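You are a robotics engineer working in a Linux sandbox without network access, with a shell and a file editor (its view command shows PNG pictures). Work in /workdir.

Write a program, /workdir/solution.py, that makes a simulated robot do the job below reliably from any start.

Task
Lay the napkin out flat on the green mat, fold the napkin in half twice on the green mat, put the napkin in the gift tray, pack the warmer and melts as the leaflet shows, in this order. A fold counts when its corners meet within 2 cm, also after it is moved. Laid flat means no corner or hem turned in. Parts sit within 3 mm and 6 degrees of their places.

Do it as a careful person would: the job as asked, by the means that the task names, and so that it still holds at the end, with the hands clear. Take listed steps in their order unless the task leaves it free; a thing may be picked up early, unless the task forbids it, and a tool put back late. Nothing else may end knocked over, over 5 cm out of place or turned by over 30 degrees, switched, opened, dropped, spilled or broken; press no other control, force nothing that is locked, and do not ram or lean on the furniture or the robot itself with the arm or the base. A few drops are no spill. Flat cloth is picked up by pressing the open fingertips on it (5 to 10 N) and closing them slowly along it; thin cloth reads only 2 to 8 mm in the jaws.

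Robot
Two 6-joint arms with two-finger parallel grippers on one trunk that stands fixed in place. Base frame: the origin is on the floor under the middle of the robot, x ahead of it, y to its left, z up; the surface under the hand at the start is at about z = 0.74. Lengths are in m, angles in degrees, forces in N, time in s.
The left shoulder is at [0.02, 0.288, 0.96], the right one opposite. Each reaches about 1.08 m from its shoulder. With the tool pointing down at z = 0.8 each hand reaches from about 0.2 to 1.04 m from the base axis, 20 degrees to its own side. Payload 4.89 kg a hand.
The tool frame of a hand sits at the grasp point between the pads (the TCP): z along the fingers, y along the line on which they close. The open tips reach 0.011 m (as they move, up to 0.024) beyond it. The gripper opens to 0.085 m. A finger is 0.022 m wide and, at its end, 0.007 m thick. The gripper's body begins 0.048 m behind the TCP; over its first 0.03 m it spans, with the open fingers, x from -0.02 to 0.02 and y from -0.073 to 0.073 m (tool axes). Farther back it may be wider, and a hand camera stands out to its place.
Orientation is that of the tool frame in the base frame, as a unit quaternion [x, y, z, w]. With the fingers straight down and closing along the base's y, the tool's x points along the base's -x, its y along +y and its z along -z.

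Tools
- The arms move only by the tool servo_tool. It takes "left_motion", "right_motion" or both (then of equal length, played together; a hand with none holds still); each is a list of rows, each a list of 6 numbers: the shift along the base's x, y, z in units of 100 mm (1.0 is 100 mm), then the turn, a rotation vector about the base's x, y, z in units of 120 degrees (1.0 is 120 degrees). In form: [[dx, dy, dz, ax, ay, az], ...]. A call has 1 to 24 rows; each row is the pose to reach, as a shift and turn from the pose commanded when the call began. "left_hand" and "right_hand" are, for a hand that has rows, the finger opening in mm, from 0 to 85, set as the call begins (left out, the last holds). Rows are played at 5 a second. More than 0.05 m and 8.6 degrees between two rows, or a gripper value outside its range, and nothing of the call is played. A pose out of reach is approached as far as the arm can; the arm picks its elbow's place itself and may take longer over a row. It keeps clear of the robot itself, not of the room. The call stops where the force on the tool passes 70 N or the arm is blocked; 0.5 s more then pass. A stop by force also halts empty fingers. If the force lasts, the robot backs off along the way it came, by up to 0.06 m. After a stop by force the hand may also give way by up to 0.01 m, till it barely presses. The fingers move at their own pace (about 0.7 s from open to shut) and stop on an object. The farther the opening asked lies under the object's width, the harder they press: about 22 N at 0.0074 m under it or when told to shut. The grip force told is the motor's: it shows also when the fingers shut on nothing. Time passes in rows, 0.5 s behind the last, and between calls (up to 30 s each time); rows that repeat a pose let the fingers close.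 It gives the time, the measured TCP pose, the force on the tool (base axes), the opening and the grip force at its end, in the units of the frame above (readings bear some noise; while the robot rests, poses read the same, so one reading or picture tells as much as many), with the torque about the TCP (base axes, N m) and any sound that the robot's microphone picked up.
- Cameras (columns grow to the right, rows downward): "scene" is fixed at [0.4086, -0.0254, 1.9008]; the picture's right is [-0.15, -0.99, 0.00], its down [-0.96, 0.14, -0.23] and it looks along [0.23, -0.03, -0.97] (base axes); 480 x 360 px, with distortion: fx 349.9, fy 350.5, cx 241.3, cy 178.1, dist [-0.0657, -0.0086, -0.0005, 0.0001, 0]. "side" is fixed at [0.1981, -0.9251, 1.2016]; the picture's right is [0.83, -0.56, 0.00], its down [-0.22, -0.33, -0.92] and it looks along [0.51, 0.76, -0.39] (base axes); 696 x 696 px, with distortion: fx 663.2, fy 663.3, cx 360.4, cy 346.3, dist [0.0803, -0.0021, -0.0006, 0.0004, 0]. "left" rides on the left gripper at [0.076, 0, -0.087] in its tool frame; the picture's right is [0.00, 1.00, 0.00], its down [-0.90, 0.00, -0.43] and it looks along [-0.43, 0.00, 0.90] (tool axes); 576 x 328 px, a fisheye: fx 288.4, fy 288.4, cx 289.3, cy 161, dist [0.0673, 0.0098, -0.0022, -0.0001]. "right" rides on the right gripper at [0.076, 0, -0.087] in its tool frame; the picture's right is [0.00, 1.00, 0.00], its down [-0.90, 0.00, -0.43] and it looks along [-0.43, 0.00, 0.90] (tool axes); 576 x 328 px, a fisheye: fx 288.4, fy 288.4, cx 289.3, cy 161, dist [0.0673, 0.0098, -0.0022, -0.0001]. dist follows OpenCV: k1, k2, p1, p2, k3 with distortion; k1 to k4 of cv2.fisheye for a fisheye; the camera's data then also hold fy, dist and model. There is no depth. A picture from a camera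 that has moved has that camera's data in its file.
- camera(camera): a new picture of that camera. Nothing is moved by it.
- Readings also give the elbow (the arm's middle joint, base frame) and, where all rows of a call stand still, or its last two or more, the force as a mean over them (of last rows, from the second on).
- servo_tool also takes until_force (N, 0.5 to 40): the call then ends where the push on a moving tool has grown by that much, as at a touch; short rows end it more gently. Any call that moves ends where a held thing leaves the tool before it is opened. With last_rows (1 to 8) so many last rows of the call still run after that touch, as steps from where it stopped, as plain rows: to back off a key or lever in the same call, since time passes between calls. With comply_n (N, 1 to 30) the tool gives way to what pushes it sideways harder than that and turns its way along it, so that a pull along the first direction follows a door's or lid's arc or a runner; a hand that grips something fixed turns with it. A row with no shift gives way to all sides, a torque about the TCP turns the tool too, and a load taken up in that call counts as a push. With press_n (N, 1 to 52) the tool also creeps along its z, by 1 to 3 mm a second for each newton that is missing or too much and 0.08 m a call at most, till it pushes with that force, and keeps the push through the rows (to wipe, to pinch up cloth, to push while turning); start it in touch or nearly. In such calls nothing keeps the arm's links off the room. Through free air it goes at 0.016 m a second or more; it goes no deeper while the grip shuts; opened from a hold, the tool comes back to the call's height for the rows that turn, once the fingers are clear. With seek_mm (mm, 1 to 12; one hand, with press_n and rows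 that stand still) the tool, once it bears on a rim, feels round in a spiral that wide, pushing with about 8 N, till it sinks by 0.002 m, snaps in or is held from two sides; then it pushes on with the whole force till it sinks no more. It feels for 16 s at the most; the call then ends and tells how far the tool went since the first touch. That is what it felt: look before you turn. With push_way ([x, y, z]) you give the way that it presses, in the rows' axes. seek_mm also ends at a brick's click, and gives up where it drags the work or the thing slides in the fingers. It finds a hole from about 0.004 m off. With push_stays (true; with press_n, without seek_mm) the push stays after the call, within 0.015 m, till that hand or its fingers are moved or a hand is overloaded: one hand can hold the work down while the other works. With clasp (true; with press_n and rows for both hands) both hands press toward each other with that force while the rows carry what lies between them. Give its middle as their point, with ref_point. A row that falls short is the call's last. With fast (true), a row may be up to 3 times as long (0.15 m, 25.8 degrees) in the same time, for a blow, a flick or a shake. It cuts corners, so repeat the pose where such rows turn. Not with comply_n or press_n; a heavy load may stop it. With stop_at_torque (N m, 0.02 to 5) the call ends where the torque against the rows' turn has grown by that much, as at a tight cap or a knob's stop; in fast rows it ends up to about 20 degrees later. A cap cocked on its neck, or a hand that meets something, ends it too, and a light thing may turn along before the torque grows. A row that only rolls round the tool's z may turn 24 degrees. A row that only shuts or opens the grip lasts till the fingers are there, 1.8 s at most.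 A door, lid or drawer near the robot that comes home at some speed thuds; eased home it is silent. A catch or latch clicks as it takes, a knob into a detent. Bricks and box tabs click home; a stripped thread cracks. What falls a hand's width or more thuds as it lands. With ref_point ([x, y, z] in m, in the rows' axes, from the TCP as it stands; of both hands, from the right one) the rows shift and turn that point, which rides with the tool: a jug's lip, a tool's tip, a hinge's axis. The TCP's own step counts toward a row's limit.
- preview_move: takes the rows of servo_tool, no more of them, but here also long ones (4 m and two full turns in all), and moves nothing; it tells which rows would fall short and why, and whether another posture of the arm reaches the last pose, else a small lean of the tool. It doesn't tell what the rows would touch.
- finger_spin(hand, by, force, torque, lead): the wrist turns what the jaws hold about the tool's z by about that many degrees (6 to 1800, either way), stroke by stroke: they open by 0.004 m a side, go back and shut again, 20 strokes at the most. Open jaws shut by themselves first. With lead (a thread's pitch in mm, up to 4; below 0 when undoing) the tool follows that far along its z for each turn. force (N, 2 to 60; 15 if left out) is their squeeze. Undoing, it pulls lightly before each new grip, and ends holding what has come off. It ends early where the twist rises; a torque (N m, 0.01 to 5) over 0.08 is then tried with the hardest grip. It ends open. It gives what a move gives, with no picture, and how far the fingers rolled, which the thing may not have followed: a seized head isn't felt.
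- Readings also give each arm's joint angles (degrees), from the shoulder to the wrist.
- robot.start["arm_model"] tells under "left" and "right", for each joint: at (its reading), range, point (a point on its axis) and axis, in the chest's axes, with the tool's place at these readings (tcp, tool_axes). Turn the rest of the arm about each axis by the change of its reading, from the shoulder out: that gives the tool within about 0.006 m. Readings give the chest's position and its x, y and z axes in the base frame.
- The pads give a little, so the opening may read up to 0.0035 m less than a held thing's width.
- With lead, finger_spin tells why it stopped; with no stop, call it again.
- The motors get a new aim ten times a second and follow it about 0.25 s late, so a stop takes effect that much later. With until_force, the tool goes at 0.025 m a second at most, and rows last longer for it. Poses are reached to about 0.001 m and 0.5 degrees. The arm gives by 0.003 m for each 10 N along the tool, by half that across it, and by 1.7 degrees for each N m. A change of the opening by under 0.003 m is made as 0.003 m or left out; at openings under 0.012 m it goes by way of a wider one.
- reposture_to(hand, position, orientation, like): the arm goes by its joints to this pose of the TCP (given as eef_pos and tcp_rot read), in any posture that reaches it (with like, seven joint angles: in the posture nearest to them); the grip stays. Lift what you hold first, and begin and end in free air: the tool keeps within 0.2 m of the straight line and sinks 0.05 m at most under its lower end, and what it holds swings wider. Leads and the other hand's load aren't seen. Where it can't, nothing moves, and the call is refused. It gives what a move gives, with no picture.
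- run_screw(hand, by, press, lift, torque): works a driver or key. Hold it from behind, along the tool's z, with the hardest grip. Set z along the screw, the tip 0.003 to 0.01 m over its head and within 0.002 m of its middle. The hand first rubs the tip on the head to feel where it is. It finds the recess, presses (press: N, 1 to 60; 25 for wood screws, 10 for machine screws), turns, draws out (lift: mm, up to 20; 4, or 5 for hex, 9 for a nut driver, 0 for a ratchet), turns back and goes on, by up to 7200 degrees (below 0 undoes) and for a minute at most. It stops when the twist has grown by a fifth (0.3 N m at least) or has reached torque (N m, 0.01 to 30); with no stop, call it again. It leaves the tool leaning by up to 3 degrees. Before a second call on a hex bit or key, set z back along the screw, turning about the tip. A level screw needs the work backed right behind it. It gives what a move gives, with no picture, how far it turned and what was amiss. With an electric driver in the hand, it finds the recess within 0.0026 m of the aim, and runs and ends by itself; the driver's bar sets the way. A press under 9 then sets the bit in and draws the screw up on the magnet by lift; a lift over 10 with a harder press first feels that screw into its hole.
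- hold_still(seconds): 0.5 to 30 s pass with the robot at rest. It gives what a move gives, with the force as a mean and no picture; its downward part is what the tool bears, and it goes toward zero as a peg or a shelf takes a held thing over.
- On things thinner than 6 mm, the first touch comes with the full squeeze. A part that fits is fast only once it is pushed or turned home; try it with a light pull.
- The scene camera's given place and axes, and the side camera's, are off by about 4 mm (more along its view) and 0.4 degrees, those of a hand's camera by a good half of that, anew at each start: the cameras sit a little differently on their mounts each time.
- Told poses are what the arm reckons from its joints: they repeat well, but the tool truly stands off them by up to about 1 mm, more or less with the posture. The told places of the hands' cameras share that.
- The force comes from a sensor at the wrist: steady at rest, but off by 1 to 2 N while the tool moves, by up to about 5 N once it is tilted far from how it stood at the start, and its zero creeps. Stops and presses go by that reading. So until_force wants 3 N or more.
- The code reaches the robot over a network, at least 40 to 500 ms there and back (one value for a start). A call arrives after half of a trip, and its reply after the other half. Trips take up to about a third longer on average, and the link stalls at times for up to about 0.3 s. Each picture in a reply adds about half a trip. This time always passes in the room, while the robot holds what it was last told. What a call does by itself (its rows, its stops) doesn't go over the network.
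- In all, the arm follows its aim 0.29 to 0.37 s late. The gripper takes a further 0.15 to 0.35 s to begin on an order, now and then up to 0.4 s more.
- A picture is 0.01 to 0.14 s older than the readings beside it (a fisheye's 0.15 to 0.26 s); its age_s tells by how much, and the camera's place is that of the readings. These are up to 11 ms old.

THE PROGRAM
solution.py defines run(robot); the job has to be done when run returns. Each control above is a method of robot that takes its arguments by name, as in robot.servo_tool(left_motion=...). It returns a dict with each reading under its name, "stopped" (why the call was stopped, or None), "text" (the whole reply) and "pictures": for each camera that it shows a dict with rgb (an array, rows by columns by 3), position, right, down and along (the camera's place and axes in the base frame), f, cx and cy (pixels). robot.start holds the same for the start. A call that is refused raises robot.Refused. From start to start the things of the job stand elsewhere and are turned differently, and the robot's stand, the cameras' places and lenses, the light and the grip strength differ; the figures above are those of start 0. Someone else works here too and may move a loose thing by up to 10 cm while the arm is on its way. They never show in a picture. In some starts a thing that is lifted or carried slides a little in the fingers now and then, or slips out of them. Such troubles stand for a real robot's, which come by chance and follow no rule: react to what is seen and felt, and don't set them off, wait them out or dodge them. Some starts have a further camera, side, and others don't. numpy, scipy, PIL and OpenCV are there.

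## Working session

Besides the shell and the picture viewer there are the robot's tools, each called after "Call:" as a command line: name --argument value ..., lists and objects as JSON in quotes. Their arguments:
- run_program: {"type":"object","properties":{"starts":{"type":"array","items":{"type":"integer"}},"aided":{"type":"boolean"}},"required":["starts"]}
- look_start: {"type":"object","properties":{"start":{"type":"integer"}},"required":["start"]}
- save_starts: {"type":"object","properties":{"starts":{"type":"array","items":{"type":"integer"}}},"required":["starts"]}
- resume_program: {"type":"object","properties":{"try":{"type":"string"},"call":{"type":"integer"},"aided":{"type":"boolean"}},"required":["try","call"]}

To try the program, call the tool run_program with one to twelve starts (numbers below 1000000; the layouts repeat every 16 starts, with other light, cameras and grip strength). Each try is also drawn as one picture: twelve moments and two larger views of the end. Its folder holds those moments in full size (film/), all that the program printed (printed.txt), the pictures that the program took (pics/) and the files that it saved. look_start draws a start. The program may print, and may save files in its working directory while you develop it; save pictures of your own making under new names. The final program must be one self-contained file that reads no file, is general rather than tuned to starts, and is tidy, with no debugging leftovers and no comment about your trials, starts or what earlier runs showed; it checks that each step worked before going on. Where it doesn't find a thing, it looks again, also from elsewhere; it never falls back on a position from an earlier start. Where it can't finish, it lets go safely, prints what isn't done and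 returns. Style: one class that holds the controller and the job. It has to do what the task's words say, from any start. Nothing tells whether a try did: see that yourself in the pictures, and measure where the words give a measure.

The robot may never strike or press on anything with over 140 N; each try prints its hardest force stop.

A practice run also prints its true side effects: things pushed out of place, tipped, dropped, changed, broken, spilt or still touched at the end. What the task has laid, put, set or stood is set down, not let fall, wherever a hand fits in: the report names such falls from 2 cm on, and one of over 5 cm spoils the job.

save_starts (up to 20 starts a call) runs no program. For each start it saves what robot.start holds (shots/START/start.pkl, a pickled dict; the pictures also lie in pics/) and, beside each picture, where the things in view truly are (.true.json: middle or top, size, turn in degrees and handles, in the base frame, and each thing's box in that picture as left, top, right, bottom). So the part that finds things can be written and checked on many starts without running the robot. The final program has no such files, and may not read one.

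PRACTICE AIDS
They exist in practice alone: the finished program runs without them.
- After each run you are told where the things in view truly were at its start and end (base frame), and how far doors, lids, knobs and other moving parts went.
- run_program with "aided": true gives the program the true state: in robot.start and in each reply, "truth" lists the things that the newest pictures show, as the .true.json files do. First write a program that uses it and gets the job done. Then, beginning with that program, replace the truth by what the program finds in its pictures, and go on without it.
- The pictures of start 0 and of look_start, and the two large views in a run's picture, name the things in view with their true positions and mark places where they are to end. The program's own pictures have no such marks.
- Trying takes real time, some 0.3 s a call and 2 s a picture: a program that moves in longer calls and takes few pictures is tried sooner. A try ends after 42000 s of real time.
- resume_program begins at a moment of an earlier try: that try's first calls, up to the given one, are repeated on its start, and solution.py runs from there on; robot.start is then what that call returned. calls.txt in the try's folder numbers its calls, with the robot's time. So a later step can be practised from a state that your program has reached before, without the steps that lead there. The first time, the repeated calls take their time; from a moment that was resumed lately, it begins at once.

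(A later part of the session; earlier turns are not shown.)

```bash
cd /workdir; cat src/c_cloth_vision.py src/d_cloth.py
```

```text
    # ------------------------------------------------------------------ seeing the mat and the napkin

    @staticmethod
    def find_mat(pics):
        """The middle of the green square, from pictures that may each show only part of it."""
        cell = 0.004
        xy = grid((0.7, 0.1), 0.55, 0.7, cell)
        votes = np.zeros(xy.shape[:2], np.float32)
        for pic in pics:
            rgb, seen = top_view(pic, xy, TABLE)
            red, yellow = tints(cv2.GaussianBlur(rgb, (0, 0), 1.0))
            green = seen & (red < -0.1) & (yellow > 0.22)
            votes += cv2.morphologyEx(green.astype(np.uint8), cv2.MORPH_OPEN, disc(2))
        side = int(round(MAT / cell)) | 1
        inside = cv2.boxFilter(np.minimum(votes, 1.0), -1, (side, side), borderType=cv2.BORDER_CONSTANT)
        if inside.max() < 0.3:
            return None
        return xy[inside > inside.max() - 0.002].mean(0)

    def see_cloth(self, pic):
        """The napkin as seen from above: its mask, its area and its outline."""
        xy = grid(self.mat + (0.07, 0.08), 0.30, 0.31, CELL)
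        rgb, seen = top_view(pic, xy, TABLE + 0.003)
        rgb = cv2.GaussianBlur(rgb, (0, 0), 0.8)
        red, yellow = tints(rgb)
        on_mat = seen & (np.abs(xy - self.mat).max(-1) < MAT / 2 - 0.007)
        green = on_mat & (red < -0.08)
        if green.sum() < 500:
            return None
        mat_red, mat_light = np.median(red[green]), np.median(rgb[..., 1][green])
        strong = seen & (red > 0.4) & (red > 0.75 * yellow) & (rgb[..., 0] > 0.3 * mat_light)
        pale = on_mat & (red > 0.2 * mat_red) & ((rgb[..., 0] > 0.95 * mat_light) | (red > 0.25))
        strong = cv2.morphologyEx(strong.astype(np.uint8), cv2.MORPH_CLOSE, disc(5)) > 0
        mask = cv2.morphologyEx((strong | pale).astype(np.uint8), cv2.MORPH_OPEN, disc(1)) > 0
        labels, count = ndimage.label(mask)
        sizes = ndimage.sum(strong & on_mat, labels, np.arange(count + 1)) * CELL ** 2
        mask = ndimage.binary_fill_holes(mask & (sizes > 0.0003)[labels])
        rim = mask & ~ndimage.binary_erosion(mask) & ndimage.binary_erosion(seen, iterations=3)
        if rim.sum() < 20:
            return None
        return {"xy": xy, "rgb": rgb, "mask": mask, "area": mask.sum() * CELL ** 2, "outline": xy[rim]}

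    @staticmethod
    def inward_at(cloth, point, radius=0.045):
        """The way from a point of the outline into the napkin, and how much of a disc there it fills."""
        near = cloth["xy"][cloth["mask"]] - point
        near = near[norm(near) < radius]
        if not len(near):
            return 0.0, 0.0
        return heading(near.mean(0)), len(near) * CELL ** 2 / (np.pi * radius ** 2)

    @staticmethod
    def edges_round(outline, tip, inward, nearest, farthest):
        """The angle between the two edges at some distance from a tip, and the point where they would meet."""
        ring = outline[(norm(outline - tip) > nearest) & (norm(outline - tip) < farthest)]
        across = (ring - tip) @ unit(inward + 90)
        edges = []
        for points in (ring[across > 0], ring[across <= 0]):
            if len(points) < 8:
                return 0.0, tip
            middle = points.mean(0)
            way = np.linalg.svd(points - middle, full_matrices=False)[2][0]
            edges.append((middle, way * np.sign(way @ (middle - tip))))
        (first, one), (second, other) = edges
        angle = abs(wrap(heading(one) - heading(other)))
        if not 30 < angle < 150:
            return angle, tip
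        return angle, first + one * np.linalg.solve(np.column_stack([one, -other]), second - first)[0]

    def corner_near(self, cloth, place, inward, within):
        """The tip of the outline near a place, and how far it is from being a plain square corner."""
        outline = cloth["outline"]
        near = outline[norm(outline - place) < within]
        if len(near) < 8:
            return None
        tip = near[np.argmin(near @ unit(inward))]
        angle = self.edges_round(outline, tip, inward, 0.008, 0.04)[0]
        wide, apex = self.edges_round(outline, tip, inward, 0.04, 0.11)
        cut = (tip - apex) @ unit(inward)
        flaw = max((angle - 90) / 24, (90 - angle) / 42, abs(wide - 90) / 16, cut / 0.011, norm(tip - apex) / 0.018)
        return {"tip": tip, "inward": inward, "angle": angle, "wide": wide, "gap": cut, "flaw": flaw, "clean": flaw < 1}

    def corners(self, cloth):
        """The four corners of a napkin that lies roughly square, counterclockwise from the near left one."""
        turn = wrap(cv2.minAreaRect(cloth["outline"].astype(np.float32) * 1000)[2], 90)
        return [self.corner_near(cloth, self.mat, inward, 1.0) for inward in turn - 45 + 90 * np.arange(4)]

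    def measure(self, cloth):
        """The lengths of the four sides, and how far the outline strays from them."""
        tips = np.array([corner["tip"] for corner in self.corners(cloth)])
        sides = np.roll(tips, -1, 0) - tips
        inside = np.min([(cloth["outline"] - tip) @ unit(heading(side) + 90) for tip, side in zip(tips, sides)], 0)
        return norm(sides), np.abs(inside).max()

    def is_flat(self, cloth):
        corners, (sides, stray) = self.corners(cloth), self.measure(cloth)
        return (all(corner["clean"] and np.abs(corner["tip"] - self.mat).max() < MAT / 2 for corner in corners)
                and sides.min() > NAPKIN - 0.027 and stray < 0.017 and cloth["area"] > 0.91 * NAPKIN ** 2)

    def is_folded(self, cloth, times):
        sides, stray = self.measure(cloth)
        wanted = NAPKIN / 2 * np.array([1, 2, 1, 2] if times == 1 else [1, 1, 1, 1])
        return np.abs(sides - wanted).max() < 0.03 and stray < 0.025

    # ------------------------------------------------------------------ handling the napkin

    PRESS_OFF, EDGE2, INSET = True, False, 0.027

    def on_mat(self, x, y):
        return self.mat + (x, y)

    def park(self, hand):
        return self.aim(hand, self.on_mat(-0.12, 0.27) if hand == "left" else self.on_mat(-0.17, -0.44), 1.0)

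    def survey(self):
        """Look down on the whole mat with the left hand, the right one out of the way."""
        self.go({"left": [self.raised("left", 0.86), self.aim("left", self.on_mat(-0.11, 0.02), 1.17)],
                 "right": [self.raised("right", 0.86), self.park("right")]}, grip=dict.fromkeys(HANDS, 85))
        return self.see_cloth(self.look("left"))

    def right_view(self):
        """Look at the near half of the mat with the right hand, while the left one holds the napkin."""
        self.go({"right": [self.raised("right", 0.86), self.aim("right", self.on_mat(-0.19, -0.12), 1.02, 30)]},
                grip={"right": 85})
        return self.see_cloth(self.look("right"))

    def pinch_pose(self, hand, xy, up, yaw, pitch=0.0):
        """Fingertips level over xy; to reach, the hand leans along its heading and turns outward."""
        out = heading(xy - ARM_AXIS[hand])
        for share in np.linspace(0.0, 1.0, 10):
            way = yaw + share * wrap(out - yaw, 180)
            for more in np.arange(0, 14 + 20 * share, 2):
                slant = pitch + more * np.sign(unit(way) @ unit(out))
                pose = self.placed(xy, TABLE + up + 0.011 * abs(np.sin(np.radians(slant))), way, slant * unit(way), TIP)
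                if self.reaches(hand, pose + (0, 0, 0.07, 0, 0, 0)):
                    return pose
        return pose

    def awkward(self, hand, xy, inward):
        """From 0 up: how badly a hand gets at a place, for its reach and for the leaflet."""
        pose = self.pinch_pose(hand, xy, 0.0, inward)
        by_leaflet = xy[0] > self.mat[0] + 0.17 and xy[1] < self.mat[1] - 0.1
        return abs(wrap(pose[3] - inward, 180)) / 30 + norm(pose[4:]) / 40 + 2 * by_leaflet

    def hover(self, spots, opening, turn=0.0, pitch=0.0):
        """Open the jaws over spots of the napkin. spots: hand -> (xy, way in which the cloth will leave).

        turn is how far the hands will have to turn afterwards.
        """
        poses = {}
        for hand, (xy, inward) in spots.items():
            facing = self.facing(hand, xy)
            options = [facing + wrap(inward + flip - facing) for flip in (0, 180)]
            yaw = min(options, key=lambda yaw: max(abs(yaw - facing), abs(yaw + turn - facing), 160))
            poses[hand] = [self.raised(hand, 0.85), self.pinch_pose(hand, xy, 0.075, yaw, pitch)]
        self.go(poses, grip=dict.fromkeys(spots, opening))

    def nip(self, spots, pitch=0.0, press=True):
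        """From hovering, set the open fingertips on the spots and shut them. Returns the hands that got nothing."""
        yaws = {hand: self.pose(hand)[3] + wrap(inward - self.pose(hand)[3], 180) for hand, (_, inward) in spots.items()}
        self.go({hand: self.pinch_pose(hand, xy, 0.005 if press else 0.009, yaws[hand], pitch)
                 for hand, (xy, _) in spots.items()}, speed=0.15)
        if press:
            self.bear_down(spots, 6)
            self.stay(spots, grip=0, press_n=6)
        else:
            self.stay(spots, grip=0)
        for hand, (_, inward) in spots.items():
            self.twist[hand] = inward - self.pose(hand)[3]
        return [hand for hand in spots if not self.holds(hand)]

    def pinch(self, targets, inset, turn=0.0, corner=True):
        """Pinch the napkin up at points of its outline. targets: hand -> (point, way into the napkin)."""
        for deeper in (0.0, 0.008):
            spots = {hand: (point + inset * unit(inward), inward) for hand, (point, inward) in targets.items()}
            self.hover(spots, 38, turn)
            for hand, (point, inward) in targets.items():
                cloth = self.see_cloth(self.look(hand))
                near = np.zeros((0, 2)) if cloth is None else cloth["outline"][norm(cloth["outline"] - point) < 0.028]
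                if len(near) < 8:
                    return False
                point = near[np.argmin(near @ unit(inward) if corner else norm(near - point))]
                spots[hand] = (point + (inset + deeper) * unit(inward), inward)
            targets = {hand: targets[hand] for hand in self.nip(spots)}
            if not targets:
                return True
            self.let_go(targets)
        return False

    def bear_down(self, hands, force):
        for _ in range(4):
            self.stay(hands, 3, press_n=force)
            if all(self.now[hand + "_ft_force"][2] > 0.7 * force for hand in hands):
                break

    def holds(self, hand):
        return 0.0003 < self.width(hand) < 0.018

    def holding(self, hand, xy, up, inward, pitch=0.0):
        """A pose with the fingertips `up` over xy and the held cloth leaving them along inward."""
        now = self.pose(hand)[3]
        yaw = now + wrap(inward - self.twist[hand] - now)
        z = TABLE + up + 0.011 * abs(np.sin(np.radians(pitch)))
        return self.aim(hand, xy, z, yaw, pitch * unit(inward), TIP)

    def abreast(self, middle, up, way, span, pitch=0.0, splay=45):
        """Poses for both hands on one edge of the napkin, which lies square to way."""
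        side = 1 if -135 < wrap(way) <= 45 else -1
        return {hand: self.holding(hand, middle + sign * span / 2 * unit(way + 90), up, way - sign * splay, pitch)
                for hand, sign in (("left", side), ("right", -side))}

    def carry(self, stations, speed=0.22):
        """Take the napkin through stations; tells whether the hands still hold it."""
        stopped = self.go({hand: [station[hand] for station in stations] for hand in stations[0]}, speed=speed)
        return not stopped and all(self.holds(hand) for hand in stations[0])

    def grip_point(self, hand):
        pose = self.pose(hand)
        return pose[:3] + self.attitude(pose).apply([0.0, 0.0, TIP])

    def grip_middle(self):
        return (self.grip_point("left")[:2] + self.grip_point("right")[:2]) / 2

    def span(self):
        return norm(self.grip_point("left")[:2] - self.grip_point("right")[:2])

    def tension(self):
        across = unit(heading(self.grip_point("left") - self.grip_point("right")))
        return (np.array(self.now["right_ft_force"]) - self.now["left_ft_force"])[:2] @ across / 2

    def tauten(self, station, span, most, step):
        """Move the hands apart until the cloth between them pulls. station: span -> poses. Returns the span then."""
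        while self.tension() < 0.8 and span < most:
            span = min(span + step, most)
            if not self.carry([station(span)]):
                return None
        return span

    def let_go(self, hands, opening=36, flatten=False):
        if flatten:
            self.bear_down(hands, 3)
            self.stay(hands, grip=opening, press_n=3)
        else:
            self.stay(hands, grip=opening)
        self.go({hand: self.raised(hand, 0.85) for hand in hands})

    def abandon(self):
        """Lay whatever is still held down on the mat."""
        lifted = [hand for hand in HANDS if self.holds(hand) and self.pose(hand)[2] > TABLE + 0.08]
        others = [hand for hand in HANDS if hand not in lifted]
        if others:
            self.let_go(others)
        if lifted:
            poses = {hand: self.pose(hand) for hand in lifted}
            middle = np.mean([pose[:2] for pose in poses.values()], 0)
            if others:
                self.go({others[0]: [self.raised(others[0], 0.9), self.park(others[0])]})
            self.go({hand: [self.raised(hand, TABLE + 0.4)]
                     + [self.aim(hand, pose[:2] - middle + self.on_mat(x, 0.02), TABLE + up, pose[3])
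                        for x, up in ((-0.18, 0.4), (0.08, 0.04))] for hand, pose in poses.items()})
            self.let_go(lifted)

    # ------------------------------------------------------------------ spreading the napkin

    def trail(self, cloth, tip):
        """Hang the napkin by a tip in front of the table and draw it back over the edge.

        Its lowest corner is wiped out straight and ends nearest to the robot.
        """
        inward, fill = self.inward_at(cloth, tip)
        facing = self.facing("left", self.mat)
        yaw = facing + wrap(inward - facing)
        turn = min((wrap(-160 - inward) + more for more in (-360, 0, 360)),
                   key=lambda turn: min(max(abs(yaw + flip - facing), abs(yaw + flip + turn - facing), 160)
                                        for flip in (-180, 0, 180)) + abs(turn) / 1000)
        self.note("tip", cloth, [tip])
        if not self.pinch({"left": (tip, inward)}, 0.027 if fill > 0.2 else 0.034, turn):
            return False
        yaw = self.pose("left")[3]

        def at(xy, up, share=1.0):
            return {"left": self.aim("left", xy, TABLE + up, yaw + share * turn, ahead=TIP)}

        brink = self.on_mat(-0.35, -0.1)
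        return (self.carry([at(tip + 0.04 * unit(inward), 0.15, 0.0), at(self.on_mat(-0.1, -0.04), 0.47, 0.0)])
                and self.carry([at(brink, 0.47), at(brink, 0.21)])
                and self.carry([at(self.on_mat(-0.15, -0.08), 0.2), at(self.on_mat(0.11, 0.04), 0.09),
                                at(self.on_mat(0.23, 0.12), 0.015)]))

    def open_up(self, cloth, avoid):
        """From any heap to a napkin that lies roughly square."""
        def bluntness(point):
            inward, fill = self.inward_at(cloth, point)
            return fill + 0.1 * self.awkward("left", point, inward) + 0.3 * sum(norm(point - old) < 0.04 for old in avoid)

        tip = min(cloth["outline"][::4], key=bluntness)
        avoid.append(tip)
        for _ in range(4):
            if not self.trail(cloth, tip):
                return False
            cloth, grip = self.right_view(), self.grip_point("left")[:2]
            if cloth is None:
                return False
            tip = cloth["outline"][np.argmax(norm(cloth["outline"] - grip))]
            self.note(f"trail L={norm(tip - grip):.3f}", cloth, [tip])
            if norm(tip - grip) > 0.4:
                break
            self.let_go(["left"])
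            self.go({"right": self.park("right")})
        else:
            return False

        ring = cloth["outline"][np.abs(norm(cloth["outline"] - tip) - 0.095) < 0.002]
        hem = ring[np.argmin(ring @ unit(heading(grip - tip) + 90))]
        if not self.pinch({"right": (hem, self.inward_at(cloth, hem, 0.03)[0])}, 0.015, corner=False):
            return False
        span = self.span() - 0.005

        def at(x, up):
            return self.abreast(self.on_mat(x, span / 2 - 0.14), up, 0, span, splay=80)

        if not (self.carry([{hand: self.raised(hand, 0.9) for hand in HANDS}, at(-0.1, 0.31)])
                and self.carry([at(-0.34, 0.31), at(-0.34, 0.19)])
                and self.carry([at(-0.17, 0.18), at(0.07, 0.04), at(0.11, 0.012)])):
            return False
        line = heading(self.grip_point("left") - self.grip_point("right"))
        self.let_go(["right"])
        cloth, grip = self.right_view(), self.grip_point("left")[:2]
        if cloth is None:
            return False
        tip = cloth["outline"][np.argmax(cloth["outline"] @ unit(line + 90))]
        self.note(f"corner d={norm(tip - grip):.3f}", cloth, [tip])
        return (0.22 < norm(tip - grip) < 0.35 and self.pinch({"right": (tip, self.inward_at(cloth, tip)[0])}, self.INSET)
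                and self.lay(0, min(self.span(), 0.275)))

    def lay(self, way, span):
        """With two neighbouring corners held, hang the napkin and lay it out along x."""
        high = self.on_mat(-0.03, 0.0)
        if not self.carry([{hand: self.raised(hand, 0.86) for hand in HANDS}, self.abreast(high, 0.34, way, span)]):
            return False
        span = self.tauten(lambda wide: self.abreast(high, 0.34, way, wide), span, NAPKIN + 0.003 - 1.41 * self.INSET, 0.007)
        if span is None:
            return False
        self.note(f"hang span {span:.3f}", side=True)
        pitch = 0 if self.PRESS_OFF else 22

        def at(x, up, pitch=0.0):
            return self.abreast(self.on_mat(x, 0.0 if way else 0.02), up, way, span, pitch)

        if way:
            laid = (self.carry([at(-0.34, 0.34), at(-0.34, 0.24)])
                    and self.carry([at(-0.15, 0.22), at(0.075, 0.05), at(0.115, 0.008)]))
        else:
            laid = (self.carry([at(0.17, 0.315)])
                    and self.carry([at(0.15, 0.29), at(0.06, 0.245), at(-0.15, 0.04, pitch), at(-0.172, 0.006, pitch)]))
        if laid:
            self.let_go(HANDS, 38, self.PRESS_OFF and max(norm(self.pose(hand)[4:]) for hand in HANDS) < 6)
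        return laid

    @staticmethod
    def hem_targets(corners, first):
        """Which hand takes which end of the hem that runs from the corner `first` to the next one."""
        one, other = corners[first]["tip"], corners[(first + 1) % 4]["tip"]
        way = heading(other - one) + 90
        ends = [(one, way - 45), (other, way + 45)]
        return dict(zip(HANDS, ends[::-1] if first in (1, 2) else ends))

    def spread(self):
        """Lay the napkin out flat. Returns how it lies then, or None."""
        avoid, tried = [], []
        for _ in range(12):
            cloth = self.survey()
            if cloth is None:
                return None
            corners, (sides, stray) = self.corners(cloth), self.measure(cloth)
            self.note("flat %d " % self.is_flat(cloth) + " ".join("%.1f" % c["flaw"] for c in corners)
                      + f" {np.round(sides * 1000).astype(int)} {stray:.3f}", cloth, [c["tip"] for c in corners])
            if self.is_flat(cloth):
                return cloth
            if self.now["clock"] > 300:
                return None

            def doubt(first):
                targets = self.hem_targets(corners, first).items()
                return (min(corners[first]["flaw"], 2) + min(corners[(first + 1) % 4]["flaw"], 2)
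                        + abs(sides[first] - NAPKIN) / 0.02 + 0.7 * tried.count(first) + 0.3 * (first > 0)
                        + sum(self.awkward(hand, point + 0.03 * unit(inward), inward) for hand, (point, inward) in targets))

            first = min(range(4), key=doubt)
            if cloth["area"] > 0.062 and sides[first] > 0.24 and len(tried) < (5 if cloth["area"] > 0.09 else 3):
                tried.append(first)
                self.w("hem", first, [round(doubt(k), 1) for k in range(4)])
                done = (self.pinch(self.hem_targets(corners, first), self.INSET, 90 * (first % 2))
                        and self.lay(180 * (first in (1, 2)), min(self.span(), 0.29)))
            else:
                tried = []
                done = self.open_up(cloth, avoid)
            if not done:
                self.note("abandon")
                self.abandon()
        return None

    # ------------------------------------------------------------------ folding the napkin

    def close_tips(self, hand, corners):
        """The tips of corners again, from the hand that hovers by them."""
        seen = self.see_cloth(self.look(hand))
        near = [seen and self.corner_near(seen, corner["tip"], corner["inward"], 0.025) for corner in corners]
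        return np.array([corner["tip"] for corner in near]) if all(near) else None

    def fold(self, cloth, second):
        """Pinch both ends of the middle line, let the halves hang together and draw them down on the mat."""
        corners = self.corners(cloth)
        way, pitch, goal = (0, 8, self.on_mat(0.02, -0.03)) if second else (-90, 0, self.on_mat(-0.025, -0.095))
        hems = dict(zip(HANDS, [[corners[k] for k in hem] for hem in (((3, 0), (1, 2)) if second else ((2, 3), (0, 1)))]))
        tips = {hand: np.array([corner["tip"] for corner in hem]) for hand, hem in hems.items()}

        def spots():
            left, right = tips["left"].mean(0), tips["right"].mean(0)
            line = heading(tips["left"][1] - tips["left"][0]) + 90 if second else heading(right - left)
            length = (right - left) @ unit(line)
            return {"left": (left + 0.02 * unit(line), line),
                    "right": (left + (length - (0.014 if second else 0.02)) * unit(line), line + 180)}

        self.hover(spots(), 44 if second else 38, pitch=pitch)
        tips = {hand: self.close_tips(hand, hems[hand]) for hand in HANDS}
        self.w("tips", [None if t is None else np.round((t - self.mat) * 1000).tolist() for t in tips.values()])
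        if any(pair is None for pair in tips.values()) or self.nip(spots(), pitch):
            return False
        start, span = self.grip_middle(), self.span() + (0.0 if second else 0.004)

        def at(origin, along, up, wide=None):
            return self.abreast(origin + along * unit(way), up, way, wide or span, pitch, splay=90)

        back = -0.33 if second and self.EDGE2 else -0.23
        if not self.carry([at(start, 0.0, 0.06, self.span()), at(start, 0.0, 0.19), at(goal, back, 0.19)], 0.15):
            return False
        span = self.tauten(lambda wide: at(goal, back, 0.19, wide), span, span + (0.008 if second else 0.016), 0.004)
        if span is None:
            return False
        self.note(f"hang {span:.3f}", side=True)
        touchdown = [at(goal, -0.22, 0.16), at(goal, -0.14, 0.135)]
        if second and self.EDGE2:
            touchdown = [at(goal, back, 0.115), at(goal, -0.14, 0.11)]
        if not self.carry([*touchdown, at(goal, -0.09, 0.1), at(goal, 0.0, 0.016 if second else 0.011)], 0.14):
            return False
        self.stay(HANDS, grip=24)
        self.carry([at(goal, 0.0, 0.1)] if second else [at(goal, 0.04, 0.009), at(goal, 0.045, 0.09)], 0.12)
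        return True

    def stow(self, cloth):
        """Take the folded napkin by its last fold and draw it over the tray's rim into the bay."""
        ends = self.corners(cloth)[:1:-1]
        tips = [corner["tip"] for corner in ends]

        def spots():
            line = heading(tips[1] - tips[0])
            back = 0.015 * unit(line - 90)
            return {"left": (tips[0] + back + 0.019 * unit(line), line), "right": (tips[1] + back - 0.015 * unit(line), line + 180)}

        self.hover(spots(), 50, pitch=8)
        close = [self.close_tips(hand, [corner]) for hand, corner in zip(HANDS, ends)]
        if any(tip is None for tip in close):
            return False
        tips = [tip[0] for tip in close]
        self.w("tips", np.round((np.array(tips) - self.mat) * 1000).tolist())
        if norm(tips[0] - tips[1]) < 0.15 or self.nip(spots(), 8, press=False):
            return False
        start, span, bay = self.grip_middle(), self.span(), self.on_mat(-0.113, -0.357)

        def at(origin, along, up):
            return self.abreast(origin + (along, 0.0), up, 0, span, 8, splay=90)

        if not self.carry([at(start, -0.04, 0.08), at(start, -0.1, 0.22), at(bay, -0.16, 0.22)], 0.16):
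            return False
        self.note("hang", side=True)
        if not self.carry([at(bay, -0.16, 0.165), at(bay, -0.05, 0.14), at(bay, 0.03, 0.075), at(bay, 0.066, 0.034)], 0.12):
            return False
        self.let_go(HANDS, 24)
        return True
```

```bash
cd /workdir; for d in runs/028_* runs/029_* runs/011_*; do echo $d $(stat -c '%y' $d/log.txt | cut -c6-19) $(tail -1 $d/log.txt | cut -c1-18) calls $(wc -l < $d/calls.txt) pics $(ls $d/pics | grep -c png); done; grep -l "left the tool" runs/*/log.txt; grep -H "left the tool" runs/*/log.txt | grep -v TEXT | cut -c1-260
```

```text
runs/028_start0 12-31 06:45:48 [1278s c424.1] calls 293 pics 66
runs/028_start12 12-31 06:44:10 [1179s c388.6] calls 292 pics 66
runs/028_start2 12-31 06:46:10 [1298s c414.7] calls 315 pics 70
runs/028_start5 12-31 06:47:10 [1359s c430.8] calls 315 pics 70
runs/029_start1 12-31 07:13:15 [1060s c368.2] calls 242 pics 60
runs/029_start11 12-31 07:12:51 [1043s c372.8] calls 211 pics 58
runs/029_start14 12-31 07:10:15 [940s c328.8] l calls 211 pics 58
runs/029_start15 12-31 07:14:50 [1214s c401.8] calls 283 pics 74
runs/029_start18 12-31 07:22:35 [1679s c601.6] calls 327 pics 83
runs/029_start21 12-31 07:12:18 [1000s c357.1] calls 228 pics 57
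runs/029_start4 12-31 07:14:43 [1208s c442.6] calls 239 pics 64
runs/029_start6 12-31 07:14:22 [1187s c403.6] calls 268 pics 70
runs/029_start7 12-31 07:05:26 [585s c192.3] l calls 132 pics 37
runs/029_start9 12-31 07:21:58 [1647s c572.1] calls 394 pics 100
runs/011_start0 12-31 00:04:29 [3579s c327.7] N20 calls 157 pics 32
runs/011_start1 12-31 00:13:31 [4123s c402.2] N26 calls 198 pics 45
runs/011_start10 12-30 23:27:53 [1384s c159.4] calls 100 pics 32
runs/011_start11 12-30 23:21:56 [961s c142.0] l calls 58 pics 14
runs/011_start2 12-31 00:05:12 [3558s c347.3] N23 calls 172 pics 41
runs/011_start3 12-30 23:41:11 [2119s c211.9] N14 calls 103 pics 27
runs/011_start4 12-30 23:53:31 [2855s c292.1] N16 calls 122 pics 31
runs/011_start5 12-30 23:40:55 [2103s c237.1] calls 113 pics 28
runs/011_start6 12-30 23:48:31 [2622s c266.3] N18 calls 130 pics 30
runs/011_start7 12-30 23:39:19 [2069s c206.8] N14 calls 104 pics 29
runs/011_start8 12-30 23:31:40 [1611s c169.2] N12 calls 84 pics 24
runs/011_start9 12-30 23:53:54 [2881s c311.7] N22 calls 155 pics 42
runs/004_start12/log.txt
runs/004_start7/log.txt
runs/008_start0/log.txt
runs/008_start2/log.txt
runs/011_start11/log.txt
runs/029_start21/log.txt
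runs/029_start4/log.txt
runs/029_start7/log.txt
runs/029_start9/log.txt
runs/004_start12/log.txt:[1279s c75.1]    servo_tool {'left_motion': 13, 'right_motion': 13} STOP stopped in row 4 (left hand): the held thing left the tool; the commanded pose is now the measured one |l [0.708, 0.3936, 1.0443][2.0, 0.0, 0.0] F[0.2, -0.2, -1.2
runs/004_start7/log.txt:[586s c40.3]    servo_tool {'left_motion': 12} STOP stopped in row 3 (left hand): the held thing left the tool; the commanded pose is now the measured one |l [0.6014, 0.1292, 0.8446][33.0, -0.0, -0.0] F[-0.2, -0.8, -0.3] w0.0 g0.1
runs/008_start0/log.txt:[1537s c185.3]    servo_tool {'left_motion': 10, 'right_motion': 10} STOP stopped in row 4 (left hand): the held thing left the tool; the commanded pose is now the measured one |l [0.7558, 0.2462, 0.8655][-125.0, 0.0, 0.0] F[0.3, -0.1, 
runs/008_start2/log.txt:[1469s c165.7]    servo_tool {'left_motion': 14, 'right_motion': 14} STOP stopped in row 3 (left hand): the held thing left the tool; the commanded pose is now the measured one |l [0.8623, 0.0577, 0.8545][-38.0, -0.0, 0.0] F[-0.2, -0.1,
runs/008_start2/log.txt:[1949s c223.2]    servo_tool {'left_motion': 13} STOP stopped in row 5 (left hand): the held thing left the tool; the commanded pose is now the measured one |l [0.7229, 0.2201, 0.916][0.0, -0.0, 0.0] F[0.0, -0.3, -0.2] w0.0 g18.4
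runs/011_start11/log.txt:[363s c51.0]    servo_tool {'left_motion': 12} STOP stopped in row 10 (left hand): the held thing left the tool; the commanded pose is now the measured one |l [0.652, 0.1072, 1.1265][-147.0, -0.0, -0.0] F[0.2, -0.7, 0.0] w0.0 g22.2
runs/011_start11/log.txt:[938s c136.1]    servo_tool {'left_motion': 15} STOP stopped in row 12 (left hand): the held thing left the tool; the commanded pose is now the measured one |l [0.5137, 0.0775, 1.2306][-64.0, -0.0, 0.0] F[1.4, 0.0, -0.2] w0.0 g30.3
runs/029_start21/log.txt:[138s c44.7]    servo_tool {'right_motion': 13} STOP stopped in row 13 (right hand): the held thing left the tool; the commanded pose is now the measured one |r [0.8488, -0.052, 0.8374][0.0, -0.0, 0.0] F[-0.2, -0.4, 0.3] w0.0265 g0.0
runs/029_start4/log.txt:[293s c96.0]    servo_tool {'right_motion': 10} STOP stopped in row 5 (right hand): the held thing left the tool; the commanded pose is now the measured one |r [0.8081, -0.1545, 0.8427][-0.0, 0.0, -0.0] F[0.3, 0.1, 0.0] w0.0497 g0.0
runs/029_start4/log.txt:[367s c121.6]    servo_tool {'right_motion': 10} STOP stopped in row 5 (right hand): the held thing left the tool; the commanded pose is now the measured one |r [0.8087, -0.1447, 0.8416][-0.0, 0.0, 0.0] F[0.3, 0.0, 0.0] w0.0497 g0.1
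runs/029_start7/log.txt:[262s c85.1]    servo_tool {'right_motion': 3} STOP stopped in row 3 (right hand): the held thing left the tool; the commanded pose is now the measured one |r [0.7504, -0.1518, 0.8378][0.0, 0.0, -0.0] F[-0.2, 0.1, -0.3] w0.0262 g0.1
runs/029_start9/log.txt:[792s c271.4]    servo_tool {'right_motion': 10} STOP stopped in row 5 (right hand): the held thing left the tool; the commanded pose is now the measured one |r [0.8503, -0.1874, 0.8408][-0.0, -0.0, 0.0] F[0.1, -0.7, 0.5] w0.048 g0.0
```

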